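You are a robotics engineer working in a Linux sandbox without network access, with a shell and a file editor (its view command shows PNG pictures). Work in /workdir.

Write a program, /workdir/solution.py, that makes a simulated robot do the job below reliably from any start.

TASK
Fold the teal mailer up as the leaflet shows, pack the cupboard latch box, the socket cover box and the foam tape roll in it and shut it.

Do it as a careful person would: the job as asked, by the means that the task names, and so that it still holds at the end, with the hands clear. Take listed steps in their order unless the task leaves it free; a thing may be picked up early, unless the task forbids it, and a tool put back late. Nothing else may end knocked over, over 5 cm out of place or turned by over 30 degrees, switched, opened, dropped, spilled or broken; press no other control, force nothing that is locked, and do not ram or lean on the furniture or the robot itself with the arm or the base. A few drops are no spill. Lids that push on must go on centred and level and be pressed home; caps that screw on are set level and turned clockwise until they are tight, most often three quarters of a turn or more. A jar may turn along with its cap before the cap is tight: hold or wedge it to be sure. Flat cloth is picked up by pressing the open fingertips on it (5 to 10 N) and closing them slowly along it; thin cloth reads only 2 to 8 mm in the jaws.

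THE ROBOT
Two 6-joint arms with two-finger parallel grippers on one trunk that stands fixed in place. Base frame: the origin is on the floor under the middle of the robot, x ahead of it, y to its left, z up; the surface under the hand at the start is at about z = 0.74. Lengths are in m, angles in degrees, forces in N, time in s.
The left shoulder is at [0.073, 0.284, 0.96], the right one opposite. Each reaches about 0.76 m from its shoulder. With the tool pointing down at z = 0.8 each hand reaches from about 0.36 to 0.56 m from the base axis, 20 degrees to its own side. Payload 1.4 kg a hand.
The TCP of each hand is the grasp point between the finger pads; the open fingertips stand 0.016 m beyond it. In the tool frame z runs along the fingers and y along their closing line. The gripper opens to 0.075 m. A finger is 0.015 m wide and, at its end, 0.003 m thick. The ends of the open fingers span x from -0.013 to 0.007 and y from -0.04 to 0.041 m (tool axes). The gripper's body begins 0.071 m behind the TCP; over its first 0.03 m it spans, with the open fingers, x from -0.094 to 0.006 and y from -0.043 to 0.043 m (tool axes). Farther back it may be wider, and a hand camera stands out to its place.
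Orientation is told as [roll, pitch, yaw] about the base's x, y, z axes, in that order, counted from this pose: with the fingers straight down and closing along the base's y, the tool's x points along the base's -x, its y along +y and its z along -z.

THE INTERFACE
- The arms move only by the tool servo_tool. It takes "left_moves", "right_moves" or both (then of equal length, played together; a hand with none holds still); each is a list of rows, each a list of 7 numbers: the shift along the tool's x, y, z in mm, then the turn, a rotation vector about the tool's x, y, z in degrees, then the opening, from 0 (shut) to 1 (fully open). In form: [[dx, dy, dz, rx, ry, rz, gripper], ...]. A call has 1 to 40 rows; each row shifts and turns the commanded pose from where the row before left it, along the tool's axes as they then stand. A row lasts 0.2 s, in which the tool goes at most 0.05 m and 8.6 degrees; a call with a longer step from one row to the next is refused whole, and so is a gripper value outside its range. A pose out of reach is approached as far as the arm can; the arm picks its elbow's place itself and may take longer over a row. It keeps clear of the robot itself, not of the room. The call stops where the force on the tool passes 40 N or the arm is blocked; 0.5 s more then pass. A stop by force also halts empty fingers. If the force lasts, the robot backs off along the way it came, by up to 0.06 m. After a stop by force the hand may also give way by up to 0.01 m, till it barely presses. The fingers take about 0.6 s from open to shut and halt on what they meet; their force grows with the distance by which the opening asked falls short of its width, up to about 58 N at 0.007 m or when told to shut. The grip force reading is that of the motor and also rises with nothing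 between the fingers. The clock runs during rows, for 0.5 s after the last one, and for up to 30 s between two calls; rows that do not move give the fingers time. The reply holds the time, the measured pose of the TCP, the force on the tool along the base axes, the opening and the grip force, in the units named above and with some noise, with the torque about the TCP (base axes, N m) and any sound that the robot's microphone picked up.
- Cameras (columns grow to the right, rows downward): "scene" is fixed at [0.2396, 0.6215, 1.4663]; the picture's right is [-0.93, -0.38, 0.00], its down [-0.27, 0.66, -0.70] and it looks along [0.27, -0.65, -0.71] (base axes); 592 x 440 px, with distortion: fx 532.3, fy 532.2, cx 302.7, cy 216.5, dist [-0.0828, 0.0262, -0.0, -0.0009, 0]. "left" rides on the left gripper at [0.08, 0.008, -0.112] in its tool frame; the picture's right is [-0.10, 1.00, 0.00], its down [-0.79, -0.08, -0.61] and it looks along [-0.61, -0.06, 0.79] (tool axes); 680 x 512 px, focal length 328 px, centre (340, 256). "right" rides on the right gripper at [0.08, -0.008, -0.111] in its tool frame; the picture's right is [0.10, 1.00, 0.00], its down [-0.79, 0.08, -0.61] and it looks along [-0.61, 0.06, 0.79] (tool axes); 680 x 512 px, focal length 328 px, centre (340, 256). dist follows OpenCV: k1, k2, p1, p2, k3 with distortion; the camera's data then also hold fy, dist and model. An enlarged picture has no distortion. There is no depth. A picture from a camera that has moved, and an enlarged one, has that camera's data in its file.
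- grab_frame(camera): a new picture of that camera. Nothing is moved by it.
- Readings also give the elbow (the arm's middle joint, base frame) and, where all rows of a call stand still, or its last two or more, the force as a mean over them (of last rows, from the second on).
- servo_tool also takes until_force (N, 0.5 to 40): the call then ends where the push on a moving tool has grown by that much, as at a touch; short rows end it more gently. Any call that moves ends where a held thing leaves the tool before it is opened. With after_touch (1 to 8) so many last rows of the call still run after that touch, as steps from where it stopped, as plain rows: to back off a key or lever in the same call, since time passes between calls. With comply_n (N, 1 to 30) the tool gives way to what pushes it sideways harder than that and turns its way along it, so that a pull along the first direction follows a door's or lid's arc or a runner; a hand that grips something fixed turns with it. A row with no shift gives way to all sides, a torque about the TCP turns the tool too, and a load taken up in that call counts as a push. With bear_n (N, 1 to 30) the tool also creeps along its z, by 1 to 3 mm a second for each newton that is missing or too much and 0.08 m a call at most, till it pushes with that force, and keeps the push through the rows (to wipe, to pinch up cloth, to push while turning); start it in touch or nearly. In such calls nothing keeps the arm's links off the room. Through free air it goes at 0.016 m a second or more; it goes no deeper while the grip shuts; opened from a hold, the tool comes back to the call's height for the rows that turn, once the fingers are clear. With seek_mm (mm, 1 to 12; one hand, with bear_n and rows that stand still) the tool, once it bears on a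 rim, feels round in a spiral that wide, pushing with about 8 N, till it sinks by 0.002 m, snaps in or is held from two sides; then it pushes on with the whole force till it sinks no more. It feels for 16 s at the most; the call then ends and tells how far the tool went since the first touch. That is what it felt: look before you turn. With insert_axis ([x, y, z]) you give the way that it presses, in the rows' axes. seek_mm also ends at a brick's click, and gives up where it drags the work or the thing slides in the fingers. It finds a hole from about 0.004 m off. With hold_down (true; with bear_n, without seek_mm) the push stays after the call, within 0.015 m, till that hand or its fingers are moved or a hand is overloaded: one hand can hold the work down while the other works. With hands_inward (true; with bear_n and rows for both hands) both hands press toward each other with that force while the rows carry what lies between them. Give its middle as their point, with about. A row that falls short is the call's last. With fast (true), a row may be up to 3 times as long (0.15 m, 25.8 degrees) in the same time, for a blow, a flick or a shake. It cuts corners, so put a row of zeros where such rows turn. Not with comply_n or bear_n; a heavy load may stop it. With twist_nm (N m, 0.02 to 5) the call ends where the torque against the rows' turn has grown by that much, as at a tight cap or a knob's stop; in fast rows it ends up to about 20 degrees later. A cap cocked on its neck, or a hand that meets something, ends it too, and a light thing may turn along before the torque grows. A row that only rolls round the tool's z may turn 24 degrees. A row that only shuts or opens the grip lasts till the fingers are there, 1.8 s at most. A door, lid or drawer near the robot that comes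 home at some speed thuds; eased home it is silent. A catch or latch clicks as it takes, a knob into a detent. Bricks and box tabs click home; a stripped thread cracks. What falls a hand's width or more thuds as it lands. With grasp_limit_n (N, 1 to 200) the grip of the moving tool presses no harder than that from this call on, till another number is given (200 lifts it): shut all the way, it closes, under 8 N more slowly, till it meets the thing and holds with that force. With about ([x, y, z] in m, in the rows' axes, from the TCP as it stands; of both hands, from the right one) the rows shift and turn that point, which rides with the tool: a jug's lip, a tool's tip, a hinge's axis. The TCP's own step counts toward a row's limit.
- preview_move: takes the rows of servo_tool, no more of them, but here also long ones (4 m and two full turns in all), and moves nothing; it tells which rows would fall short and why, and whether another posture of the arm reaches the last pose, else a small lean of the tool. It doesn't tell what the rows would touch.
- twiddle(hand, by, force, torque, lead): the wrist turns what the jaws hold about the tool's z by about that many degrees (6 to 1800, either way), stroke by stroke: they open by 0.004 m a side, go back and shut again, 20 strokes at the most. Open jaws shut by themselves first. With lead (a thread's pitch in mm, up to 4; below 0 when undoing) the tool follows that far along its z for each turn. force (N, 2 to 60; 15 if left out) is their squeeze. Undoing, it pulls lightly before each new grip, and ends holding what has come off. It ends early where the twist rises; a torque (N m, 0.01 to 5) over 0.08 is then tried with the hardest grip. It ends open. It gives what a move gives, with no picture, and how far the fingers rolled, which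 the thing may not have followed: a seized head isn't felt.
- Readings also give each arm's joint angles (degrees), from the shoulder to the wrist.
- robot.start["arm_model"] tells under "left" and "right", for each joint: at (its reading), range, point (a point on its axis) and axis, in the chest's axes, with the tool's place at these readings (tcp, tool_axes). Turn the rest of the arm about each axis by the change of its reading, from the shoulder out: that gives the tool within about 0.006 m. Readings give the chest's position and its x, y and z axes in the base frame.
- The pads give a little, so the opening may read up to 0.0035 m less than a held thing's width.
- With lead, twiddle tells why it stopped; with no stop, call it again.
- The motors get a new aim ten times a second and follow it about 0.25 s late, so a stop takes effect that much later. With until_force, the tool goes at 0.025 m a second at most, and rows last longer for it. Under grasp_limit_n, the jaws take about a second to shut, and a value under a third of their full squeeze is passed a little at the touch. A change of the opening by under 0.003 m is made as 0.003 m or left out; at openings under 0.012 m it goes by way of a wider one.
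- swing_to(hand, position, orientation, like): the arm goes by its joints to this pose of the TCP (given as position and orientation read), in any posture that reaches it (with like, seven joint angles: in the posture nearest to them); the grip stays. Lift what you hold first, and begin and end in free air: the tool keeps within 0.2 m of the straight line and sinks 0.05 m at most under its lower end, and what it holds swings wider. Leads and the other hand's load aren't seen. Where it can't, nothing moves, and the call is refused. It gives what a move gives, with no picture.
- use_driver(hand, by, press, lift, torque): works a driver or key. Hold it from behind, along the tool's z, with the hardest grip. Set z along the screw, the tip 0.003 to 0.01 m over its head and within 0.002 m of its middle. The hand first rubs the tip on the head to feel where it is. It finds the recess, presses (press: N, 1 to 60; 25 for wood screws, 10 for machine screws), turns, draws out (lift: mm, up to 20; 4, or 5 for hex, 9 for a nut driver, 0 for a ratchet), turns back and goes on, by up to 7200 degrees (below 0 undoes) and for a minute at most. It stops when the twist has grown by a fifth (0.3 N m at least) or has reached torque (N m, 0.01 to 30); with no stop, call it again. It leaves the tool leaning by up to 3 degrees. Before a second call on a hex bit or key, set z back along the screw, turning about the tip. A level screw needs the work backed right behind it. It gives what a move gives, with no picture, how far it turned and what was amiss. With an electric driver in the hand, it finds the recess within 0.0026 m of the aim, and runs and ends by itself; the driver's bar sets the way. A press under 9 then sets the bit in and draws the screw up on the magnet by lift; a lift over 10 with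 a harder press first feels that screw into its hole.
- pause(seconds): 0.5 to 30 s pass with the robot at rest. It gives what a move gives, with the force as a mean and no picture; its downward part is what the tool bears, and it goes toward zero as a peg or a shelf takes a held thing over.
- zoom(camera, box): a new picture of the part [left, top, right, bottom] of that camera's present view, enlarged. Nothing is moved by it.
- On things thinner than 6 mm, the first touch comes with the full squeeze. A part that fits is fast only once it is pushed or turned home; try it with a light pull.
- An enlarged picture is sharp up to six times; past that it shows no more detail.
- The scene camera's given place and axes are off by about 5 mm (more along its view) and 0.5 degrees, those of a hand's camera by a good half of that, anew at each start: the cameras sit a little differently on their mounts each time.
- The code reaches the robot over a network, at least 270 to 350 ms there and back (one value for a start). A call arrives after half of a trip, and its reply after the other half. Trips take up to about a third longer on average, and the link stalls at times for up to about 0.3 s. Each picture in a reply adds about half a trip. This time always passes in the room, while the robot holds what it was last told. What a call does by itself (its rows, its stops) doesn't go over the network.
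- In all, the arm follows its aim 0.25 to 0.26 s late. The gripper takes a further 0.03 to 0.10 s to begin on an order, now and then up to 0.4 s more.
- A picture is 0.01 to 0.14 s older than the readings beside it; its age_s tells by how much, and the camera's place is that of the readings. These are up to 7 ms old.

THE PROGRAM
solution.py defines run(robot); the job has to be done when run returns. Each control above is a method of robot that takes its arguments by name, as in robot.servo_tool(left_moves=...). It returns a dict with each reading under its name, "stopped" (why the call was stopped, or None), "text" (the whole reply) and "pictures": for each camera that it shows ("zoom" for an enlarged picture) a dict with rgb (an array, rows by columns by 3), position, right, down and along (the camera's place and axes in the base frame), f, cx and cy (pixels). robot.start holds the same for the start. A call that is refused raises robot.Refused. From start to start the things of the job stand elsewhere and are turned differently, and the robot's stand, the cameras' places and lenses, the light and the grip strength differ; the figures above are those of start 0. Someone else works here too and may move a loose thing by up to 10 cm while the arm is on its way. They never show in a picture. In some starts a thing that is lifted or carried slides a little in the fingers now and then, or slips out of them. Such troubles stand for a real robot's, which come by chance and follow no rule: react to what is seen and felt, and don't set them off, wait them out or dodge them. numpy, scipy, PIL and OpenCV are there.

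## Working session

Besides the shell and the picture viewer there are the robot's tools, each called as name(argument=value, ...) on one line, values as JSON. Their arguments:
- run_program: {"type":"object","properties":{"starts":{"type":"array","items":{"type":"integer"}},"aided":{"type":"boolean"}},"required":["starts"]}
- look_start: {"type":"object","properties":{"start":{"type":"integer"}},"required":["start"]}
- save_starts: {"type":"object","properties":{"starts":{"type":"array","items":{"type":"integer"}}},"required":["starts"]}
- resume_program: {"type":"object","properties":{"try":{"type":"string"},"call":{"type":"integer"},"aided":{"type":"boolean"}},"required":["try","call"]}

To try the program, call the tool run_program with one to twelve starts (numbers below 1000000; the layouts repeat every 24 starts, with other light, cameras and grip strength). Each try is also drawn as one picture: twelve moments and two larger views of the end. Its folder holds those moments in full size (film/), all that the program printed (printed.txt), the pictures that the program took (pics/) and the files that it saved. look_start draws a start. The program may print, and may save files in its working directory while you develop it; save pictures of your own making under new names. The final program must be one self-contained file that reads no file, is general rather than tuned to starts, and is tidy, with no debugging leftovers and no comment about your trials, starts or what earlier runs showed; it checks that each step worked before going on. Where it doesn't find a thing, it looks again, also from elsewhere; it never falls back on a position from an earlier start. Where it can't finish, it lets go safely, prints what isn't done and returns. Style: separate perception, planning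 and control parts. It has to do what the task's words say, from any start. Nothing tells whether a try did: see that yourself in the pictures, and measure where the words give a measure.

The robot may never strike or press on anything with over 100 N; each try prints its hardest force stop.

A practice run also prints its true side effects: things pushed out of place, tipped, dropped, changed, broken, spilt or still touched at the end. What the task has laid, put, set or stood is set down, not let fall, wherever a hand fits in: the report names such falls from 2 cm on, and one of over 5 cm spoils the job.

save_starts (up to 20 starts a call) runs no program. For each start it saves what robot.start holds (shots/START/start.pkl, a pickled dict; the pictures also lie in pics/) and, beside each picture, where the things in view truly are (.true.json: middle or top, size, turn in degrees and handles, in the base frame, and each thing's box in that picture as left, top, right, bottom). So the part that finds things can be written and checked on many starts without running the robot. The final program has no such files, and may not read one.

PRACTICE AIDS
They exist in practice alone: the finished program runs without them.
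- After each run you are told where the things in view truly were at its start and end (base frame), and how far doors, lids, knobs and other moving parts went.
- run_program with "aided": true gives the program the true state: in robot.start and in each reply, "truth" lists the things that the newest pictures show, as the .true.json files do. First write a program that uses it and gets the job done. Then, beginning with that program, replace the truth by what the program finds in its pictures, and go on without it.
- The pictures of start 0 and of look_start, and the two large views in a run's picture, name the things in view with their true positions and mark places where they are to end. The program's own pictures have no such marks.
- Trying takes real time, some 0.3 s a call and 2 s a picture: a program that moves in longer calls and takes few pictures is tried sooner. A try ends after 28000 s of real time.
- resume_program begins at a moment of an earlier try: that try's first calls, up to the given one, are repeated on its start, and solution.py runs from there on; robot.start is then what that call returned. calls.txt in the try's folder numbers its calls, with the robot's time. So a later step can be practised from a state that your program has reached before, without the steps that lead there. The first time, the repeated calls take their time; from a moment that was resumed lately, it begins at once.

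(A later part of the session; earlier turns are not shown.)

```bash
cd /workdir; cat src/job.py
```

```text
# ======================================================================= the job


class Survey:
    """Getting to know the robot's errors and the table."""

    def __init__(self, rig):
        self.rig, self.room = rig, rig.room

    def first_sight(self):
        for attempt in range(3):
            views = [self.rig.view("scene")] + [self.rig.view(hand) for hand in HANDS if attempt]
            blank = find_blank(views)
            if blank:
                return Fit(views[:1], blank, FLAT_DOUBT).mailer, views[0]
            for hand in HANDS:
                self.rig.travel(hand, for_hand(hand, pose(lean(-20, -20 - 10 * attempt, 15), (370, 250, 940))))
        raise Trouble("the flat mailer is not to be seen")

    def calibrate(self):
        """Find the joints' offsets and the cameras' true mounts from views of the flat blank."""
        rig = self.rig
        rig.rest()
        blank, scene = self.first_sight()
        self.room.mailer = blank
        located = locate_camera(scene, blank)
        shots = [("scene", lambda *_: scene.frame, *located)] if located else []
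        for hand in HANDS:
            arm = rig[hand]
            postures = viewpoints(arm, apply(blank.place, (15, 0, 0)), self.room, rig.obstacle(hand), (215, 290), 25)
            for angles in varied_tour(postures, arm.posture, 10):
                with suppress(OutOfReach):
                    rig.swing(hand, angles, 0)
                view = rig.view(hand)
                located = locate_camera(view, blank)
                if located:
                    shots.append((hand, arm.camera_model(), *located))
            if sum(shot[0] == hand for shot in shots) < 5:
                raise Trouble(f"the {hand} camera has too few good views of the mailer")
            rig.rest(hand)
        place, errors, misfits = calibrate(shots, blank)
        if np.median(misfits) > 2.5:
            raise Trouble("the views of the mailer do not agree")
        self.room.mailer = blank.at(place)
        for camera, (offsets, shift, mount) in errors.items():
            rig.mounts[camera] = mount
            if camera in HANDS:
                rig[camera].correct(offsets, shift)

    def side_views(self, hand):
        """Views of the table on one side, each from another place."""
        for tool in (pose(lean(0, 0, 20), (440, 330, 950)), pose(lean(-70, 0, 10), (420, 250, 930)), pose(lean(0, 15, 5), (330, 400, 930))):
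            self.rig.travel(hand, for_hand(hand, tool), OPEN)
            yield self.rig.view(hand)

    def map_table(self, items):
        views = [self.rig.view("scene")] + [view for hand in HANDS for view in self.side_views(hand)]
        self.room.table = Table(views, self.room.mailer)
        for item in items:
            item.place = find_item(item, views, self.room.table.margin(plan_points(0)) > -10)
            if item.place is None:
                self.search(item)

    def search(self, item):
        """Look for a thing all over the table, beginning on the side where it was last seen."""
        where, views = self.room.table.margin(plan_points(0)) > -10, [self.rig.view("scene")]
        for hand in HANDS[::-1] if item.place is not None and item.place[1, 3] < 0 else HANDS:
            self.rig.rest(other(hand))
            views += self.side_views(hand)
            self.rig.travel(hand, for_hand(hand, pose(lean(-20, -30, 15), (370, 250, 950))))
            views.append(self.rig.view(hand))
            place = find_item(item, views, where)
            if place is not None:
                item.place = place
                return
        raise Trouble(f"the {item.name} is not to be seen")


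WORK_X = 405.0  # both hands reach all round the mailer when its middle lies this far ahead


def stay(*push):
    """The hand keeps its aim and pushes with this force."""
    return Waypoint(None, push)


class Bench:
    """The mailer as it was last seen, and moves that are given in its frame for the left hand."""

    def __init__(self, rig):
        self.rig, self.room = rig, rig.room
        self.creased, self.spans, self.holds, self.upset = set(), {}, {}, False

    @property
    def mailer(self):
        return self.room.mailer

    def expect(self, folds):
        """Folds that are about to change, each with its least, likeliest and greatest angle."""
        self.room.mailer = self.mailer.but({key: angles[1] for key, angles in folds.items()})
        self.spans.update({key: angles[::2] for key, angles in folds.items()})
        self.creased.update(folds)

    def settle(self, folds):
        """Folds that are locked at a right angle from now on."""
        self.room.mailer = self.mailer.but(dict.fromkeys(folds, 90))
        self.spans = {key: span for key, span in self.spans.items() if key not in folds}
        self.creased.difference_update(folds)

    def doubt(self):
        folds = [30 if key in self.spans else 5 if key in self.creased else 0.7 for key in list(PANELS)[1:]]
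        return np.array([*((4, 4, 2) if self.holds else (12, 12, 6)), *folds], float)

    def more_views(self, hand):
        """Ever more views of the mailer; for the later ones a hand that is free goes elsewhere."""
        middle = apply(self.mailer.place, (20, 0, 40))
        yield self.rig.view(hand)
        yield self.rig.view("scene", (middle, 300))
        if other(hand) not in self.holds:
            yield self.rig.view(other(hand))
        if hand not in self.holds:
            arm = self.rig[hand]
            postures = viewpoints(arm, middle, self.room, self.rig.obstacle(hand), (260, 330), 40)
            for angles in varied_tour(postures, arm.posture, 3) if postures else ():
                with suppress(OutOfReach):
                    self.rig.swing(hand, angles)
                yield self.rig.view(hand)

    def look(self, hand, least=2):
        """Update the mailer from at least so many views, the first of them by this hand's camera."""
        views = []
        for view in self.more_views(hand):
            views.append(view)
            fit = len(views) >= least and track(views, self.mailer, self.doubt(), self.spans)
            if fit:
                self.room.mailer, self.spans = fit.mailer, {}
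                return
        raise Trouble("the mailer is not to be made out")

    def placed(self, hand, point):
        place = self.mailer.place
        tool = self.rig[hand].aim if point.tool is None else place @ for_hand(hand, point.tool)
        return point._replace(tool=tool, push=place[:3, :3] @ (np.array(point.push) * (1, SIDES[hand], 1)))

    def play(self, paths, step=15.0, rest=0):
        self.rig.move({hand: [self.placed(hand, point) for point in path] for hand, path in paths.items()}, step, rest)

    def go(self, hand, point):
        self.free(hand)
        point = self.placed(hand, point)
        self.rig.travel(hand, point.tool, point.opening)

    def approach(self, hand, point):
        """Go to where a piece of work begins, and take a last look from there."""
        self.go(hand, point)
        self.look(hand, least=1)
        if gap(self.rig[hand].aim, self.placed(hand, point).tool)[0] > 15:
            self.go(hand, point)

    def press(self, hand, points, force, most, slack=5.0):
        """Follow waypoints whose push of 1 N is scaled to what it takes to keep up with them."""
        arm = self.rig[hand]
        for point in points:
            point = self.placed(hand, point)
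            for _ in range(3):
                self.rig.move({hand: [point._replace(push=force * point.push)]}, step=8)
                lag, spent = arm.lag @ point.push, force >= most
                force = np.clip(force + 0.8 * lag / arm.give(point.push), 0, most)
                if lag < slack or spent:
                    break

    def clear(self, *hands):
        for hand in hands or HANDS:
            self.free(hand)
            self.rig.rest(hand)

    def hold(self, hand, kind, force=None):
        """Press the mailer onto the table."""
        path = HOLDS[kind]
        bearing = path[-1] if force is None else path[-1]._replace(push=(0, 0, -force))
        if self.holds.get(hand) != kind:
            self.clear(other(hand))
            self.approach(hand, path[0])
            self.play({hand: path[:-2]}, step=25)
            self.holds[hand] = kind
            self.play({hand: [path[-2], bearing]}, step=5, rest=1)
        elif abs(self.rig[hand].push[2] - bearing.push[2]) > 1 and not self.rig[hand].adrift:
            self.play({hand: [stay(*bearing.push)]})

    def pinch(self, hand, kind, tool_for, opening, retreat, down=0.0):
        """Take a panel between the fingers."""
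        if self.holds.get(hand) != (kind, opening, retreat):
            self.approach(hand, Waypoint(backed(tool_for(self.mailer), retreat), opening=opening))
            self.play({hand: [Waypoint(backed(tool_for(self.mailer), distance)) for distance in (retreat, 0)]})
            self.holds[hand] = (kind, opening, retreat)
            self.rig.grip(hand, 0, 40)
            if down:
                self.play({hand: [stay(0, 0, -down)]})

    def free(self, hand):
        """End a hold."""
        kind, tool = self.holds.pop(hand, None), self.rig[hand].aim
        if kind in HOLDS:
            self.rig.move({hand: [tool, shifted(tool, (0, 0, 18)), self.placed(hand, HOLDS[kind][0]).tool]}, step=25)
        elif kind:
            self.rig.move({hand: [tool]})
            self.rig.grip(hand, kind[1])
            self.rig.move({hand: [backed(tool, kind[2])]}, step=20)

    def draw_back(self, hand):
        """Take the force off, let go of the card and leave along the fingers."""
        arm = self.rig[hand]
        if self.mailer and gap(arm.tool, standby(hand))[0] > 30 and self.mailer.distance(np.vstack(arm.parts())) < 90:
            tool = arm.tool
            self.rig.move({hand: [tool]})
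            if arm.width > 1.5:
                self.rig.grip(hand, min(OPEN, arm.width + 25))
            self.rig.move({hand: [shifted(backed(tool, 70), (0, 0, 5))]}, step=15)

    def back_off(self):
        """After a mishap both hands leave the mailer as well as they can, one that holds it last."""
        for hand in sorted(HANDS, key=self.holds.__contains__):
            with suppress(Trouble):
                if hand in self.holds:
                    self.free(hand)
                else:
                    self.draw_back(hand)
            with suppress(Trouble):
                self.rig.rest(hand)

    def recover(self):
        """Back off and find the mailer again, from either side."""
        self.upset = True
        self.back_off()
        try:
            self.look("left", least=3)
        except Trouble:
            self.back_off()
            self.look("right", least=4)

    def ensure(self, what, done, action, tries=3):
        """Repeat an action (it is told the number of the attempt) until its result is seen."""
        for attempt in range(tries):
            if done():
                return
            try:
                action(attempt)
            except Trouble:
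                self.recover()
        if not done():
            raise Trouble(f"could not {what}")

    def carry(self, goal, distance, angle):
        """Slide the mailer to a place by its front wall."""
        def reach(hand, pinch):
            def reachable(place):
                return all(posture_for(self.rig[hand], backed(place @ pinch, retreat)) is not None for retreat in (0, 75))

            return list(takewhile(reachable, [between(self.mailer.place, goal, share) for share in np.linspace(0, 1, 21)]))

        def slide(_):
            hand, index = max(product(HANDS, (0, 1)), key=lambda pair: len(reach(pair[0], wall_pinches(self.mailer)[pair[1]])))
            self.clear(other(hand))
            self.approach(hand, Waypoint(for_hand(hand, backed(wall_pinches(self.mailer)[index], 75)), opening=45))
            pinch = wall_pinches(self.mailer)[index]
            places = reach(hand, pinch)
            if len(places) < 2:
                raise Trouble("the front wall is out of reach")
            self.rig.move({hand: [backed(places[0] @ pinch, 60), places[0] @ pinch]}, step=15)
            self.rig.grip(hand, 0, 15)
            self.room.mailer = self.mailer.at(places[-1])
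            self.rig.move({hand: [shifted(place @ pinch, (0, 0, 3)) for place in places[::2]] + [places[-1] @ pinch]}, step=15)
            self.rig.grip(hand, 40)
            self.rig.move({hand: [backed(places[-1] @ pinch, 75)]}, step=20)
            self.look(hand)

        self.ensure("slide the mailer to its place", lambda: np.all(np.less(gap(self.mailer.place, goal), (distance, angle))),
                    slide, tries=5)

    def centre(self):
        """Bring the mailer back before the robot if it has been pushed away; after a mishap, more exactly."""
        self.carry(on_table(WORK_X, 0, 0), *((10, 3.5) if self.upset else (18, 6)))
        self.upset = False

    def lean_lid_back(self, hand, goal, expected):
        self.approach(hand, open_lid(self.mailer, goal)[0][0])
        way_in, bend, way_out = open_lid(self.mailer, goal)
        self.play({hand: way_in})
        self.expect({"lid": (-10, expected, self.mailer["lid"] + 10)})
        self.play({hand: bend}, step=10)
        self.rig.wait(6)
        self.play({hand: way_out})
        self.look(hand)


class Handler:
    """Picking the things up and setting them down."""

    def __init__(self, bench, survey):
        self.bench, self.survey, self.rig, self.room = bench, survey, bench.rig, bench.room
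        self.items, self.packed, self.taken_at = packing_list(), [], None

    def others(self, item):
        return [thing for thing in self.items if thing is not item] + [self.room.mailer]

    def hand_for(self, item):
        return "left" if item.place[1, 3] > 0 else "right"

    def grasp_for(self, item, loose):
        return choose_grasp(self.rig[self.hand_for(item)], item, item.place, self.others(item), loose)

    def sight(self, item, hand, radius=150.0):
        """Update a thing's place from this hand's camera; False if it is not near where it was."""
        view, level = self.rig.view(hand), item.place[2, 3] - TABLE_Z
        seen = find_item(item, [view], np.linalg.norm(plan_points(level) - item.place[:3, 3], axis=2) < radius, level)
        if seen is not None:
            turns = round((heading(item.place) - heading(seen)) / 180)
            item.place = fit_item(item, view, seen @ pose(turn("z", 0 if item.round else 180 * turns)))
        return seen is not None

    def hover(self, item, loose):
        """Bring a hand close over a thing, wherever it has got to; returns the hand and the grasp."""
        for _ in range(6):
            hand, grasp = self.hand_for(item), self.grasp_for(item, loose)
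            if grasp is None:
                raise Trouble(f"the {item.name} is out of reach")

            def still_there(height, tolerance):
                if not self.sight(item, hand):
                    self.withdraw(hand)
< truncated lines 333-553 >
...6)
                bench.play({hand: way_out}, step=14)
            bench.look(hand)

        bench.ensure("raise the back wall", lambda: self.mailer["back"] > 48, advance, tries=8)

    def set_wall(self, wall, hand, yaw):
        """Bend a wall far enough over that it springs back to nearly upright."""
        bench, hands = self.bench, (hand, other(hand))
        way_in, both, alone, way_out = (dict(zip(hands, part)) for part in overfold(yaw, 161))

        def bend(_):
            bench.carry(self.work_place(-30 * SIDES[self.lid_hand], 93 * SIDES[self.lid_hand]), 50, 12)
            for each in hands:
                if gap(self.rig[each].aim, bench.placed(each, way_in[each][0]).tool)[0] > 30:
                    bench.go(each, way_in[each][0]._replace(tool=backed(way_in[each][0].tool, 50)))
            bench.play(way_in, step=20)
            bench.expect({"back": (50, 84, 100), "front": (50, 84 if wall == "front" else 78, 100)})
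            bench.creased.update(f"{side} {wall} ear" for side in SIDES)
            bench.play(both, step=10)
            bench.play(alone, step=8)
            self.rig.wait(8)
            bench.play(way_out, step=12)
            self.overfolded.add(wall)
            bench.look(hand, least=3)

        bench.ensure(f"set the {wall} wall upright", lambda: wall in self.overfolded and self.mailer[wall] > 79, bend, tries=4)

    def set_walls(self):
        self.set_wall("back", self.lid_hand, BACK)
        self.set_wall("front", other(self.lid_hand), FRONT)
        for hand in HANDS:
            self.rig.move({hand: [backed(self.rig[hand].aim, 50)]})

    def face_robot(self):
        self.bench.carry(self.work_place(0, 0), 20, 10)
        self.bench.carry(on_table(WORK_X, 0, 0), 10, 3)

    def fold_ears(self, hands=HANDS[::-1]):
        """An ear that stands out ever so little catches the side wall, so each has to stay a little too far in."""
        bench = self.bench
        for hand, wall in product(hands, ("front", "back")):
            name = f"{hand} {wall} ear"

            def fold(attempt):
                top = (151 if wall == "front" else 159) + 4 * attempt
                bench.centre()
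                bench.hold(other(hand), "inside")
                bench.approach(hand, fold_ear(self.mailer, wall, top)[0][0])
                way_in, sweep, way_out = fold_ear(self.mailer, wall, top)
                bench.play({hand: way_in}, step=25)
                bench.expect({name: (-25, 97, 125), wall: (50, self.mailer[wall] - 5, 95)})
                bench.play({hand: sweep}, step=10)
                self.rig.wait(8)
                bench.play({hand: way_out})
                bench.look(hand)

            bench.ensure(f"fold the {name} in", lambda: self.mailer[name] > 93, fold)

    def straighten_walls(self, hand):
        for wall in ("back", "front"):
            if self.mailer[wall] < 82:
                way_in, nudge, way_out = straighten(self.mailer, wall)
                self.bench.hold(other(hand), "inside")
                self.bench.go(hand, way_in[0])
                self.bench.play({hand: way_in[1:]}, step=25)
                self.bench.expect({wall: (70, 85, 100)})
                self.bench.play({hand: nudge}, step=8, rest=2)
                self.bench.play({hand: way_out})


class SideWall:
    """One side wall goes up, and its top and inner wall are rolled in until their two tabs click into the slots."""

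    def __init__(self, folder, hand, clicks):
        self.folder, self.bench, self.rig, self.hand, self.clicks = folder, folder.bench, folder.rig, hand, clicks
        self.outer, self.top, self.inner = (f"{hand} {part}" for part in ("outer", "top", "inner"))

    @property
    def mailer(self):
        return self.bench.mailer

    @property
    def rolled(self):
        return self.mailer[self.top] + self.mailer[self.inner]

    @property
    def slope(self):
        """Of the strip's free edge over its hinge on the base."""
        _, out, height = on_panel(self.mailer, self.inner, (0, SIDES[self.hand] * STRIP_END, 0))[0]
        return np.degrees(np.arctan2(height, abs(out) - HALF_Y))

    def locked(self):
        return self.rig.clicks >= self.clicks

    def lift(self, attempt):
        bench, hand = self.bench, self.hand
        way_in, lift, way_out = lift_strip((0, 12, -12)[attempt % 3])
        bench.hold(other(hand), "inside")
        bench.approach(hand, way_in[0])
        bench.play({hand: way_in}, step=20)
        bench.expect({self.outer: (0, 1, 30), self.inner: (0, 15, 30)})
        bench.play({hand: lift}, step=8, rest=10)
        bench.play({hand: way_out}, step=18)

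    def swing(self):
        bench, hand = self.bench, self.hand
        bench.hold(other(hand), "inside", 20)
        way_in, swing, way_out = swing_strip(self.slope)
        bench.go(hand, way_in[0])
        bench.expect({self.outer: (0, 38, 75)})
        bench.play({hand: way_in}, step=10)
        self.rig.grip(hand, 0, 25)
        bench.play({hand: swing}, step=12, rest=10)
        bench.play({hand: way_out}, step=15)

    def coax(self):
        """Tabs that drag on the base are eased over it by a light pinch that slides upward."""
        bench, hand, arm = self.bench, self.hand, self.rig[self.hand]
        for _ in range(3):
            if arm.width > 14 and not self.locked():
                self.rig.grip(hand, arm.width + 4)
                bench.play({hand: [press_strip(arm.opening, above=8)]}, step=6)
                self.rig.grip(hand, 6, 8)
                bench.play({hand: [press_strip(6, above=32)]}, step=4, rest=3)

    def seat(self):
        """The jaws squeeze and give way under the palm's pressure until the tabs find their slots."""
        for opening, force in ((12, 0), (12, 26), (3, 26), (12, 26), (12, 0), (3, 0), (3, 18), (12, 28), (3, 28), (14, 28)):
            if not self.locked():
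                self.rig.grip(self.hand, opening)
                self.bench.play({self.hand: [press_strip(opening, force)]}, step=6, rest=2)
        self.bench.play({self.hand: [press_strip(self.rig[self.hand].opening)]})

    def lock(self):
        for _ in range(3):
            if not self.locked():
                self.coax()
                self.seat()
        self.rig.grip(self.hand, 40)
        self.rig.move({self.hand: [backed(self.rig[self.hand].aim, 110)]}, step=15)

    def roll(self):
        bench, hand, rolled, outer = self.bench, self.hand, self.rolled, self.mailer[self.outer]
        if rolled > 160 and outer > 80:
            way_in, roll = [moved_by(press_strip(45, above=above), (0, 14, 0)) for above in (85, 12)], []
        else:
            way_in, roll = (raise_strip if rolled < ROLLED_BEFORE else straddle_strip)(outer), roll_strip(rolled)
        bench.hold(other(hand), "inside", 20)
        bench.go(hand, way_in[0])
        bench.expect({self.outer: (30, 88, 100), self.top: (10, 85, 110), self.inner: (20, 95, 110)})
        bench.play({hand: way_in}, step=14)
        bench.play({hand: roll + [press_strip(7, above=12)]}, step=7, rest=4)
        self.lock()

    def make_way(self):
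        """Ears that stand out and a lid whose wing leans over the side wall would stop the strip."""
        if self.mailer[self.outer] < 13 and self.rolled < 45:
            self.folder.fold_ears([self.hand])
            self.folder.straighten_walls(self.hand)
        back_is_locked = self.rig.clicks >= 2
        if back_is_locked and self.rolled < 160 and self.mailer["back"] + self.mailer["lid"] > 93.5:
            self.bench.hold(other(self.hand), "inside", 20)
            self.bench.lean_lid_back(self.hand, -4, 2)

    def advance(self, attempt):
        """The next piece of work, as the strip stands."""
        self.bench.centre()
        self.make_way()
        if self.slope < 4 and self.rolled < ROLLED_BEFORE:
            self.lift(attempt)
        elif self.mailer[self.outer] < 28 and self.rolled < ROLLED_BEFORE:
            self.swing()
        else:
            self.roll()
        self.note_lock()
        self.bench.look(self.hand)

    def note_lock(self):
        if self.locked():
            self.bench.settle([self.outer, self.top, self.inner, f"{self.hand} front ear", f"{self.hand} back ear"])

    def make(self):
        self.bench.ensure(f"lock the {self.hand} side wall", self.locked, self.advance, tries=7)
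        self.note_lock()


class Closer:
    """The leaflet's last two steps."""

    def __init__(self, bench):
        self.bench, self.rig, self.room = bench, bench.rig, bench.room

    @property
    def mailer(self):
        return self.room.mailer

    def fold_flap(self):
        bench = self.bench

        def fold(attempt):
            top = 108 + 6 * attempt
            bench.centre()
            bench.pinch("right", "lid", lid_pinch, 60, 95)
            bench.approach("left", moved_by(behind_flap(self.mailer, 0, 20), (0, 0, 40)))
            bench.play({"left": [moved_by(behind_flap(self.mailer, 0, off), (0, 0, 0)) for off in (20, 0)]})
            bench.expect({"flap": (0, 58, 100)})
            bench.press("left", [behind_flap(self.mailer, angle) for angle in np.linspace(15, top, 10)], 3.5, 9)
            way_out = [moved_by(behind_flap(self.mailer, angle), (0, 0, 0)) for angle in (top - 15, top - 35, 40)]
            bench.play({"left": way_out + [moved_by(way_out[-1], (0, 90, 20))]})
            bench.look("left")

        bench.ensure("fold the tuck flap", lambda: self.mailer["flap"] > 48, fold)

    def fold_wings(self):
        bench = self.bench
        for hand in HANDS:
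            name = f"{hand} wing"

            def fold(attempt):
                bench.centre()
                if hand == "left":
                    bench.pinch("right", "lid", lid_pinch, 60, 95)
                else:
                    bench.pinch("left", "flap", flap_pinch, 40, 60, down=6)
                bench.approach(hand, fold_wing(self.mailer, 168)[0][0])
                way_in, sweep, way_out = fold_wing(self.mailer, 168 + 3 * attempt)
                bench.play({hand: way_in})
                bench.expect({name: (0, 99, 130)})
                bench.play({hand: sweep}, step=8)
                self.rig.wait(7)
                bench.play({hand: way_out}, step=12)
                bench.look(hand)

            bench.ensure(f"fold the {name}", lambda: self.mailer[name] > 91, fold)

    def press_lid(self, hand, radius, angles):
        bench = self.bench
        bench.expect({"lid": (30, 88, 95), "flap": (40, 90, 110), "left wing": (40, 92, 110), "right wing": (40, 92, 110)})
        bench.press(hand, [on_lid(self.mailer, angle, radius) for angle in angles], 3, 12, slack=3)
        self.rig.wait(10)
        tool = self.rig[hand].aim
        self.rig.move({hand: [tool, shifted(tool, (0, 0, 15)), shifted(tool, (0, 0, 70))]}, step=8)

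    def tuck(self, hand):
        """The jaws keep the flap bent sharply inward while they bring the lid down, so that it passes the front wall."""
        bench = self.bench
        bench.approach(hand, moved_by(astride_lid(self.mailer, self.mailer["lid"], self.mailer["flap"], 0, 60), (0, 0, 20)))
        mailer, lid, flap = self.mailer, self.mailer["lid"], self.mailer["flap"]
        bench.expect({"lid": (0, 50, 95), "flap": (30, 65, 110)})
        bench.play({hand: [astride_lid(mailer, lid, angle, force, 55)
                           for angle, force in zip(np.linspace(flap, 114, 6), np.linspace(0, 5.5, 6))]}, step=6, rest=2)
        path = [astride_lid(mailer, angle, 114, 5.5) for angle in (12, 20, 28, 34, 40, 45, 50, 54, 58, 62) if angle > lid]
        bench.play({hand: path}, step=5, rest=1)
        rear = apply(inverse(lid_frame(mailer, 62)) @ path[-1].tool, (0, path[-1].opening / 2, TIP))[2] - WALL - CARD / 2
        self.press_lid(hand, rear, (64, 68, 73, 78, 84, 90))

    def is_tucked(self):
        """Whether the flap's edge and both wings are inside the walls."""
        edge = on_panel(self.mailer, "flap", (LID_END, 0, 0))[0]
        return edge[0] > -HALF_X - 8 and edge[2] < WALL and all(self.mailer[f"{side} wing"] > 78 for side in SIDES)

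    def shut(self):
        bench, hand = self.bench, "right"

        def advance(_):
            if self.mailer["lid"] < 32:
                self.fold_flap()
                self.fold_wings()
            bench.centre()
            bench.hold("left", "on the side wall")
            if self.mailer["lid"] < 32:
                self.tuck(hand)
            elif self.is_tucked():
                bench.approach(hand, moved_by(on_lid(self.mailer, self.mailer["lid"], 85), (0, 0, 30)))
                self.press_lid(hand, 85, np.linspace(self.mailer["lid"], 90, 4))
            else:
                bench.lean_lid_back(hand, -12, 18)
            bench.look(hand, least=3)

        bench.ensure("shut the lid", lambda: self.mailer["lid"] > 84 and self.is_tucked(), advance, tries=7)
        bench.clear()


class Job:
    def __init__(self, robot):
        self.rig = Rig(robot, Room())
        self.survey, self.bench = Survey(self.rig), Bench(self.rig)
        self.handler, self.folder, self.closer = Handler(self.bench, self.survey), Folder(self.bench), Closer(self.bench)

    def steps(self):
        survey, handler, folder, closer = self.survey, self.handler, self.folder, self.closer
        return [("find the mailer", survey.calibrate),
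                ("find the things", lambda: survey.map_table(handler.items)),
                ("set the things aside", handler.clear_table),
                ("lay the blank sideways", lambda: folder.lay_sideways(handler.items)),
                ("raise the front wall", folder.raise_front),
                ("raise the back wall", folder.raise_back),
                ("set both walls upright", folder.set_walls),
                ("turn the mailer to the front", folder.face_robot),
                ("fold the four ears in", folder.fold_ears),
                ("roll the left side wall", SideWall(folder, "left", clicks=2).make),
                ("roll the right side wall", SideWall(folder, "right", clicks=4).make),
                ("pack the things", handler.pack),
                ("fold the tuck flap", closer.fold_flap),
                ("fold the lid's wings", closer.fold_wings),
                ("shut the lid", closer.shut)]

    def attempt(self, step):
        """A step that has given up gets one more chance from a fresh look."""
        try:
            step()
        except Trouble:
            self.bench.back_off()
            if self.rig.room.table:
                self.bench.recover()
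            step()

    def carry_out(self):
        steps = self.steps()
        for index, (_, step) in enumerate(steps):
            try:
                self.attempt(step)
            except Trouble as trouble:
                self.bench.back_off()
                print(f"Stopped: {trouble}. Not done: {'; '.join(what for what, _ in steps[index:])}.")
                return
        print("The mailer is folded, packed and shut.")


def run(robot):
    Job(robot).carry_out()
```

```bash
cd /workdir; ls -d runs/067*; cat dev/e1.py; cat dev/wrap.py | head -150
```

```text
runs/067_start0
runs/067_start1
runs/067_start10
runs/067_start12
runs/067_start14
runs/067_start17
runs/067_start2
runs/067_start20
runs/067_start22
runs/067_start4
runs/067_start6
runs/067_start9
_play = Bench.play
def play(self, paths, *a, **k):
    h = list(paths)[0]
    _play(self, paths, *a, **k)
    if MOCK: return
    label = f'n{ROBOT.n} w={self.rig[h].width:.1f}/{self.rig[h].opening:.0f} P={np.linalg.norm(self.rig[h].push):.0f} tip={apply(inverse(self.mailer.place) @ self.rig[h].tool, FINGERTIPS).round()}'
    if STEP in (9, 10) and paths[h][-1].contact == PALM_EDGE:
        if self.rig.clicks < 2 * (STEP - 8): peek(h, label, [f'{h} {p}' for p in ('outer', 'top', 'inner', 'front ear', 'back ear')] + ['front', 'back'])
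    elif STEP == 14 and h not in self.holds: peek(h, label, ['lid', 'flap', 'left wing', 'right wing', 'front', 'back'])
    elif STEP == 5 and len(paths[h]) in (13, 3) and self.spans.get('flap'): peek(h, label, ['back', 'lid', 'flap'])
Bench.play = play
def run(robot):
    steps(robot)


# ---- dev wrapper
import pickle, base64, time, traceback, zlib, io
np.set_printoptions(linewidth=200, suppress=True, precision=1)
MOCK = globals().get('MOCK', False); FALLBACK = False; LOOKS = []; VIEWS = []; LINES = []; CALLS = {}; PEEK = (); JOB = None
def say(*a, loud=False):
    line = f"{ROBOT.last['time']:.0f} " + ' '.join(map(str, a)); LINES.append(line)
    if loud or MOCK: print(line)
class Proxy:
    def __init__(self, robot, n=0): self._r = robot; self.n = n; self.start = robot.start; self.Refused = robot.Refused; self.last = robot.start; self.truth = {t['name']: t for t in robot.start.get('truth', [])}; self.fresh = {}
    def __getattr__(self, k):
        f = getattr(self._r, k)
        def g(**a):
            r = f(**a); self.n += 1; self.last = r if 'time' in r else self.last
            if not MOCK and k in ('servo_tool', 'pause', 'swing_to'): CALLS[self.n] = dict(args=a, reply={x: y for x, y in r.items() if x not in ('pictures', 'truth')}, arms=JOB and {h: dict(command=m.command, aim=m.aim, push=m.push, posture=m.posture, shift=m.shift) for h, m in JOB.rig.arms.items()})
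            if k in ('grab_frame', 'zoom'):
                T = {t['name']: t for t in r.get('truth', [])}; self.truth.update(T); self.fresh.update(T)
            elif k == 'preview_move' and 'short' in r['text']: say('  preview', self.n, r['text'][:150])
            elif k in ('servo_tool', 'swing_to'):
                extra = [l for l in r.get('text', '').split('\n') if l and not l.startswith(('left_', 'right_', 'left joints', 'right joints', 'chest', 'time', 'stops so far'))]
                if extra: say('  ~', self.n, ' | '.join(extra)[:200])
            return r
        return g
_vinit = View.__init__
def vinit(self, picture, frame, doubt, parts):
    _vinit(self, picture, frame, doubt, parts); self.id = len(VIEWS)
    VIEWS.append(dict(picture={k: v for k, v in picture.items() if k != 'rgb'}, frame=frame, doubt=doubt, robot_depth=np.float16(self.robot_depth), time=ROBOT.last['time'], n=ROBOT.n))
View.__init__ = vinit
NAMES = {'front wall': 'front', 'back wall': 'back', 'lid': 'lid', 'tuck flap': 'flap'}
def short(n): n = n.replace('teal mailer ', ''); return NAMES.get(n, n.replace(' wall top', ' top').replace(' wall', '').replace(' lid wing', ' wing'))
def abbr(n): return n if ' ' not in n else ''.join(w[0] for w in n.split()).upper()
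def true_values(T):
    out = {short(n): t['now'] for n, t in T.items() if 'now' in t and n.startswith('teal')}; m = T.get('teal mailer')
    if m:
        yaw = m['yaw'] + 90; ax = [np.degrees(np.arctan2(t['axis'][1], t['axis'][0])) + d for n, d in (('left outer wall', 0), ('right outer wall', 180), ('front wall', -90), ('back wall', 90)) for t in [T.get('teal mailer ' + n)] if t]
        out.update(x=m['centre'][0] * 1000, y=m['centre'][1] * 1000, yaw=yaw + np.sum([wrap(a - yaw) for a in ax if abs(wrap(a - yaw)) < 2]) / (1 + len(ax)))
    return out
def fmt(d, p=0): return ' '.join(f'{abbr(k)}={v:.{p}f}' for k, v in d.items())
_look = Bench.look; _Trouble = Trouble.__init__
NT = [0]
class Enough(Exception): pass
def tinit(self, *a):
    _Trouble(self, *a); soft = isinstance(self, OutOfReach) or 'left the tool' in a[0]; NT[0] += 0.3 if soft else 1
    say('TROUBLE', ROBOT.n, a[0].split(';')[0].split(' (the')[0][:90], loud=not soft or MOCK)
    if NT[0] > 6 or ROBOT.last['time'] > 1650: raise Enough()
Trouble.__init__ = tinit
_more = Bench.more_views
def more(self, hand):
    for i, v in enumerate(_more(self, hand)):
        if i == 5 and FALLBACK and ROBOT.fresh: return
        yield v
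Bench.more_views = more
def look(self, hand, least=2):
    if MOCK: self.spans = {}; return SNAP(self, hand)
    ROBOT.fresh = {}; rec = dict(step=STEP, first=len(VIEWS), guess=self.mailer.values, doubt=self.doubt(), spans=dict(self.spans), least=least, hand=hand); ok = True; t0 = time.process_time()
    try: _look(self, hand, least)
    except Trouble:
        ok = False
        if not (FALLBACK and ROBOT.fresh): raise
    finally:
        T = true_values(ROBOT.fresh); rec.update(last=len(VIEWS), estimate=self.mailer.values, ok=ok, truth=T, cpu=time.process_time() - t0); LOOKS.append(rec)
    err = {k: self.mailer[k] - v if k in 'xy' else wrap(self.mailer[k] - v) for k, v in T.items()}
    bad = {k: e for k, e in err.items() if abs(e) > {'x': 4, 'y': 4, 'yaw': 2}.get(k, 4)}
    say(f"look#{len(LOOKS)-1} n{ROBOT.n} {hand[0]}{rec['last']-rec['first']} {rec['cpu']:.1f}s", self.mailer.values[:3].round(), fmt({k: T.get(k, self.mailer[k]) for k in rec['spans']}), *(['ERR', fmt(bad)] if bad else []))
    if FALLBACK and T and (not ok or any(abs(e) > {'x': 8, 'y': 8, 'yaw': 4}.get(k, 7) for k, e in err.items())):
        say('  fallback', loud=False); self.room.mailer = self.mailer.but({k: v for k, v in T.items() if not ok or k in bad}); self.spans = {}
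Bench.look = look
_sight = Handler.sight
def sight(self, item, hand, radius=150.0):
    if MOCK: return True
    ROBOT.fresh = {}; ok = _sight(self, item, hand, radius); t = ROBOT.fresh.get(item.name)
    say('sight', f'v{len(VIEWS)-1}', item.name[:6], ok, item.place[:2, 3].round(), round(heading(item.place)), *(['err', (item.place[:2, 3] - np.array(t['centre'][:2]) * 1000).round(), 0 if item.round else round((heading(item.place) - t['yaw'] + 90) % 180 - 90), 'z', t['centre'][2]] if t else []))
    return ok
Handler.sight = sight
def peek(cam, label='', keys=None):
    ROBOT.fresh = {}; JOB.rig.view(cam, (apply(JOB.rig.room.mailer.place, (20, 0, 60)), 200)) if cam == 'scene' else JOB.rig.view(cam); T = true_values(ROBOT.fresh)
    say(f'  peek v{len(VIEWS)-1}', label, fmt({k: T[k] for k in keys if k in T}, 1) if keys else fmt({k: v for k, v in T.items() if abs(v) > 1.5}))
_grip = Rig.grip
def grip(self, hand, opening, limit=200):
    w = _grip(self, hand, opening, limit)
    if opening == 0 and not MOCK: say('  grip', hand, round(w, 1))
    if PEEK and STEP in PEEK and not MOCK: peek(hand)
    return w
Rig.grip = grip
_anchor = Rig.anchor
def anchor(self, hand):
    a = self[hand]; g = np.round(gap(a.command, a.read), 1); f = a.adrift; _anchor(self, hand); say('  anchor', ROBOT.n, hand[0], f, g, '->', np.round(gap(a.command, a.read), 1), a.adrift)
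Rig.anchor = anchor
_move = Rig.move
def move(self, paths, *a, **k):
    _move(self, paths, *a, **k)
    for h in paths:
        lag = self[h].lag
        if np.linalg.norm(lag) > 9 and not MOCK and self.room.mailer:
            I = inverse(self.room.mailer.place); say('  lag', ROBOT.n, h[0], 'at', apply(I @ self[h].aim, (0, 0, TIP)).round(), 'short by', (I[:3, :3] @ lag).round())
Rig.move = move
class Saver(pickle.Pickler):
    def persistent_id(self, o): return 'ROBOT' if isinstance(o, Proxy) else o.__name__ if isinstance(o, type) and o.__module__ == Job.__module__ and globals().get(o.__name__) is o else None
class Loader(pickle.Unpickler):
    def persistent_load(self, k): return globals()[k]
def checkpoint(job, name):
    if MOCK: return
    job.rig.wait(0.5); b = io.BytesIO(); Saver(b).dump(job)
    pickle.dump(dict(job=b.getvalue(), n=ROBOT.n, time=ROBOT.last['time'], lp=ROBOT.last['left_position'], next=name), open(f'ck_{name}.pkl', 'wb')); say('CK', name, ROBOT.n)
def begin(robot):
    global ROBOT
    if not CKPT: ROBOT = Proxy(robot); return Job(ROBOT), 0
    ck = min(pickle.loads(zlib.decompress(base64.b64decode(CKPT))), key=lambda c: abs(c['time'] - robot.start['time']) + 100 * np.abs(np.array(c['lp']) - robot.start['left_position']).sum())
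    ROBOT = Proxy(robot, ck['n']); job = Loader(io.BytesIO(ck['job'])).load(); job.rig.take(robot.start)
    for a in job.rig.arms.values(): vars(a).setdefault('contact', np.array(FINGERTIPS))
    return job, ck['next']
def steps(robot, last=99, before=None, after=None):
    global STEP, JOB
    job, first = begin(robot); JOB = job
    if MOCK: first = PREPARE(job, first)
    try:
        for STEP, (what, step) in list(enumerate(job.steps()))[first:last + 1]:
            say('==', STEP, what)
            if before: before(job, STEP)
            job.attempt(step); checkpoint(job, STEP + 1)
            if STEP == 0 and 'teal mailer' in ROBOT.truth: T = true_values(ROBOT.truth); say('blank err', [round(float(wrap(job.rig.room.mailer[k] - T[k])), 1) for k in ('x', 'y', 'yaw')])
        if after: after(job)
        say('DONE', loud=True)
    except Exception as e: say('FAILED in', STEP, '' if isinstance(e, (Trouble, Enough)) else traceback.format_exc()[-700:], loud=True)
    if not MOCK:
        open('log.txt', 'w').write('\n'.join(LINES) + '\n'); pickle.dump(dict(calls=CALLS, views=VIEWS, looks=LOOKS, truth=ROBOT.truth), open('log.pkl', 'wb'))
```

run_program(starts=[0,3,5,7,8,11,13,14,15,18], aided=true)

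```text
start 0: the program ran to its end; ended at 1101 s after 767 calls; force stops 6, the hardest at 40 N; side effects: kit mailer left inner is still touched; picture: runs/068_start0/film.png
truly, at the start (base frame, m): teal mailer middle [0.33, -0.142, 0.741], turned -84.0 degrees; cupboard latch box middle [0.353, 0.232, 0.749], turned -51.0 degrees; teal mailer inside top [0.334, -0.141, 0.743], turned -84.0 degrees; socket cover box middle [0.511, -0.332, 0.748], turned -111.0 degrees; foam tape roll middle [0.357, -0.535, 0.748], turned -3.0 degrees; teal mailer left front ear middle [0.228, -0.039, 0.741], turned to -0.0 degrees (shut 90.0, open 0.0); teal mailer left outer wall middle [0.315, -0.013, 0.741], turned to -0.0 degrees (shut 90.0, open 0.0); teal mailer left wall top middle [0.31, 0.027, 0.741], turned to 0.0 degrees (shut 90.0, open 0.0); teal mailer left inner wall middle [0.306, 0.066, 0.741], turned to 0.0 degrees (shut 90.0, open 0.0); teal mailer front wall middle [0.24, -0.152, 0.741], turned to 0.0 degrees (shut 90.0, open 0.0); teal mailer left back ear middle [0.405, -0.019, 0.741], turned to 0.0 degrees (shut 90.0, open 0.0); teal mailer right front ear middle [0.254, -0.265, 0.741], turned to -0.0 degrees (shut 90.0, open 0.0); teal mailer right outer wall middle [0.344, -0.271, 0.741], turned to -0.0 degrees (shut 90.0, open 0.0); teal mailer right wall top middle [0.349, -0.311, 0.741], turned to 0.0 degrees (shut 90.0, open 0.0); teal mailer back wall middle [0.42, -0.132, 0.741], turned to -0.0 degrees (shut 90.0, open 0.0); teal mailer right inner wall middle [0.353, -0.35, 0.741], turned to 0.0 degrees (shut 90.0, open 0.0)
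truly, at the end (base frame, m): teal mailer middle [0.424, -0.055, 0.741], turned -93.0 degrees; teal mailer inside top [0.428, -0.055, 0.743], turned -93.0 degrees; socket cover box middle [0.473, -0.484, 0.748], turned -179.0 degrees; teal mailer left wall top middle [0.43, 0.051, 0.817], turned to 26.9 degrees (shut 90.0, open 0.0); teal mailer left inner wall middle [0.428, 0.014, 0.82], turned to 73.4 degrees (shut 90.0, open 0.0); teal mailer front wall middle [0.365, -0.051, 0.777], turned to 81.8 degrees (shut 90.0, open 0.0); teal mailer left outer wall middle [0.429, 0.045, 0.778], turned to 79.5 degrees (shut 90.0, open 0.0); teal mailer left front ear middle [0.393, 0.033, 0.78], turned to 98.7 degrees (shut 90.0, open 0.0); teal mailer left back ear middle [0.466, 0.03, 0.781], turned to 97.4 degrees (shut 90.0, open 0.0); teal mailer back wall middle [0.485, -0.058, 0.777], turned to 78.8 degrees (shut 90.0, open 0.0); teal mailer left lid wing middle [0.508, 0.05, 0.864], turned to 0.9 degrees (shut 90.0, open 0.0); teal mailer right front ear middle [0.384, -0.14, 0.78], turned to 95.7 degrees (shut 90.0, open 0.0); teal mailer right back ear middle [0.456, -0.144, 0.781], turned to 95.0 degrees (shut 90.0, open 0.0); teal mailer lid middle [0.502, -0.059, 0.865], turned to -0.0 degrees (shut 90.0, open 0.0); teal mailer right outer wall middle [0.416, -0.185, 0.742], turned to 0.0 degrees (shut 90.0, open 0.0); teal mailer right wall top middle [0.414, -0.224, 0.742], turned to 0.0 degrees (shut 90.0, open 0.0)
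truly, parts that move: teal mailer left front ear turns from 90 (shut) to 0 (open) degrees: -0 at the start, -16.5 to 165.5 on the way, 98.7 at the end; teal mailer left outer wall turns from 90 (shut) to 0 (open) degrees: -0 at the start, -0 to 92.4 on the way, 79.5 at the end; teal mailer left wall top turns from 90 (shut) to 0 (open) degrees: 0 at the start, -0.1 to 69.6 on the way, 26.9 at the end; teal mailer left inner wall turns from 90 (shut) to 0 (open) degrees: 0 at the start, -0.1 to 119.4 on the way, 73.4 at the end; teal mailer front wall turns from 90 (shut) to 0 (open) degrees: 0 at the start, 0 to 144.1 on the way, 81.8 at the end; teal mailer left back ear turns from 90 (shut) to 0 (open) degrees: 0 at the start, -10.3 to 163.4 on the way, 97.4 at the end; teal mailer right front ear turns from 90 (shut) to 0 (open) degrees: -0 at the start, -16.5 to 163.3 on the way, 95.7 at the end; teal mailer right outer wall turns from 90 (shut) to 0 (open) degrees: -0 at the start, -0 to 1.8 on the way, 0 at the end
260 TROUBLE 187 stopped in row 10 (left hand): the force on the tool passed its limit at 40 N
293 TROUBLE 217 stopped in row 11 (left hand): the force on the tool passed its limit at 40 N
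888 TROUBLE 614 stopped in row 1 (right hand): the force on the tool passed its limit at 40 N
953 TROUBLE 671 stopped in row 14 (left hand): the force on the tool passed its limit at 40 N
1024 TROUBLE 718 stopped in row 14 (right hand): the force on the tool passed its limit at 40 N
1099 TROUBLE 765 stopped in row 18 (right hand): the force on the tool passed its limit at 40 N
1101 FAILED in 9

start 3: the program ran to its end; ended at 1197 s after 784 calls; force stops 4, the hardest at 40 N; side effects: none; picture: runs/068_start3/film.png
truly, at the start (base frame, m): teal mailer middle [0.455, -0.051, 0.741], turned 109.0 degrees; cupboard latch box middle [0.381, 0.282, 0.749], turned -12.0 degrees; teal mailer inside top [0.451, -0.052, 0.743], turned 109.0 degrees; socket cover box middle [0.377, -0.461, 0.748], turned -81.0 degrees; foam tape roll middle [0.276, -0.324, 0.748], turned 126.0 degrees; teal mailer right lid wing middle [0.251, -0.006, 0.741], turned to 0.0 degrees (shut 90.0, open 0.0); teal mailer right back ear middle [0.334, 0.028, 0.741], turned to 0.0 degrees (shut 90.0, open 0.0); teal mailer left lid wing middle [0.322, -0.212, 0.741], turned to 0.0 degrees (shut 90.0, open 0.0); teal mailer left back ear middle [0.408, -0.188, 0.741], turned to 0.0 degrees (shut 90.0, open 0.0); teal mailer right wall top middle [0.4, 0.11, 0.741], turned to 0.0 degrees (shut 90.0, open 0.0); teal mailer right outer wall middle [0.413, 0.072, 0.741], turned to -0.0 degrees (shut 90.0, open 0.0); teal mailer right inner wall middle [0.387, 0.147, 0.741], turned to 0.0 degrees (shut 90.0, open 0.0); teal mailer lid middle [0.285, -0.109, 0.741], turned to -0.0 degrees (shut 90.0, open 0.0); teal mailer back wall middle [0.369, -0.08, 0.741], turned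 to -0.0 degrees (shut 90.0, open 0.0); teal mailer tuck flap middle [0.205, -0.137, 0.741], turned to -0.0 degrees (shut 90.0, open 0.0); teal mailer left wall top middle [0.51, -0.211, 0.741], turned to 0.0 degrees (shut 90.0, open 0.0)
truly, at the end (base frame, m): teal mailer middle [0.41, -0.043, 0.741], turned -86.0 degrees; cupboard latch box middle [0.39, 0.442, 0.749], turned 2.0 degrees; teal mailer inside top [0.414, -0.043, 0.743], turned -86.0 degrees; socket cover box middle [0.386, -0.489, 0.748], turned 1.0 degrees; foam tape roll middle [0.503, -0.471, 0.748], turned 126.0 degrees; teal mailer front wall middle [0.351, -0.047, 0.777], turned to 81.5 degrees (shut 90.0, open 0.0); teal mailer lid middle [0.491, -0.038, 0.864], turned to -0.7 degrees (shut 90.0, open 0.0); teal mailer left inner wall middle [0.403, 0.072, 0.829], turned to 80.1 degrees (shut 90.0, open 0.0); teal mailer left front ear middle [0.369, 0.042, 0.78], turned to 95.2 degrees (shut 90.0, open 0.0); teal mailer right front ear middle [0.381, -0.133, 0.78], turned to 94.4 degrees (shut 90.0, open 0.0); teal mailer back wall middle [0.472, -0.039, 0.777], turned to 78.2 degrees (shut 90.0, open 0.0); teal mailer tuck flap middle [0.509, -0.036, 0.947], turned to -0.6 degrees (shut 90.0, open 0.0); teal mailer left back ear middle [0.442, 0.052, 0.781], turned to 84.5 degrees (shut 90.0, open 0.0); teal mailer right back ear middle [0.454, -0.129, 0.781], turned to 93.6 degrees (shut 90.0, open 0.0); teal mailer left wall top middle [0.401, 0.097, 0.802], turned to 5.0 degrees (shut 90.0, open 0.0); teal mailer left outer wall middle [0.403, 0.073, 0.771], turned to 52.3 degrees (shut 90.0, open 0.0)
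truly, parts that move: teal mailer right lid wing turns from 90 (shut) to 0 (open) degrees: 0 at the start, 0 to 0 on the way, -0 at the end; teal mailer right back ear turns from 90 (shut) to 0 (open) degrees: 0 at the start, -18.9 to 159.4 on the way, 93.6 at the end; teal mailer left lid wing turns from 90 (shut) to 0 (open) degrees: 0 at the start, -0.9 to 3.9 on the way, 1 at the end; teal mailer left back ear turns from 90 (shut) to 0 (open) degrees: 0 at the start, -18.9 to 159.3 on the way, 84.5 at the end; teal mailer right wall top turns from 90 (shut) to 0 (open) degrees: 0 at the start, -0.1 to 0.2 on the way, -0 at the end; teal mailer right outer wall turns from 90 (shut) to 0 (open) degrees: -0 at the start, -0 to 3.3 on the way, 0.1 at the end; teal mailer right inner wall turns from 90 (shut) to 0 (open) degrees: 0 at the start, -0.1 to 0.1 on the way, -0.1 at the end; teal mailer lid turns from 90 (shut) to 0 (open) degrees: -0 at the start, -11.8 to 30.3 on the way, -0.7 at the end
774 TROUBLE 473 stopped in row 1 (right hand): the force on the tool passed its limit at 40 N
777 TROUBLE 475 stopped in row 10 (right hand): the arm was blocked
1020 TROUBLE 670 stopped in row 14 (right hand): the force on the tool passed its limit at 40 N
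1094 TROUBLE 717 stopped in row 16 (right hand): the force on the tool passed its limit at 40 N
1170 TROUBLE 765 stopped in row 18 (right hand): the force on the tool passed its limit at 40 N
1196 TROUBLE 784 could not lock the left side wall
1196 FAILED in 9

start 5: the program ran to its end; ended at 1254 s after 785 calls; force stops 5, the hardest at 40 N; side effects: none; picture: runs/068_start5/film.png
truly, at the start (base frame, m): teal mailer middle [0.453, 0.038, 0.741], turned -126.0 degrees; cupboard latch box middle [0.578, 0.307, 0.749], turned -161.0 degrees; teal mailer inside top [0.457, 0.036, 0.743], turned -126.0 degrees; socket cover box middle [0.436, -0.301, 0.748], turned 58.0 degrees; foam tape roll middle [0.566, -0.317, 0.748], turned -8.0 degrees; teal mailer front wall middle [0.38, 0.091, 0.741], turned to 0.0 degrees (shut 90.0, open 0.0); teal mailer right front ear middle [0.314, -0.002, 0.741], turned to -0.0 degrees (shut 90.0, open 0.0); teal mailer left front ear middle [0.448, 0.183, 0.741], turned to -0.0 degrees (shut 90.0, open 0.0); teal mailer right outer wall middle [0.377, -0.067, 0.741], turned to -0.0 degrees (shut 90.0, open 0.0); teal mailer right inner wall middle [0.33, -0.131, 0.741], turned to 0.0 degrees (shut 90.0, open 0.0); teal mailer right wall top middle [0.353, -0.099, 0.741], turned to 0.0 degrees (shut 90.0, open 0.0); teal mailer left outer wall middle [0.53, 0.143, 0.741], turned to -0.0 degrees (shut 90.0, open 0.0); teal mailer left wall top middle [0.553, 0.175, 0.741], turned to 0.0 degrees (shut 90.0, open 0.0); teal mailer back wall middle [0.527, -0.015, 0.741], turned to -0.0 degrees (shut 90.0, open 0.0); teal mailer right back ear middle [0.458, -0.107, 0.741], turned to 0.0 degrees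 (shut 90.0, open 0.0); teal mailer left inner wall middle [0.576, 0.207, 0.741], turned to 0.0 degrees (shut 90.0, open 0.0)
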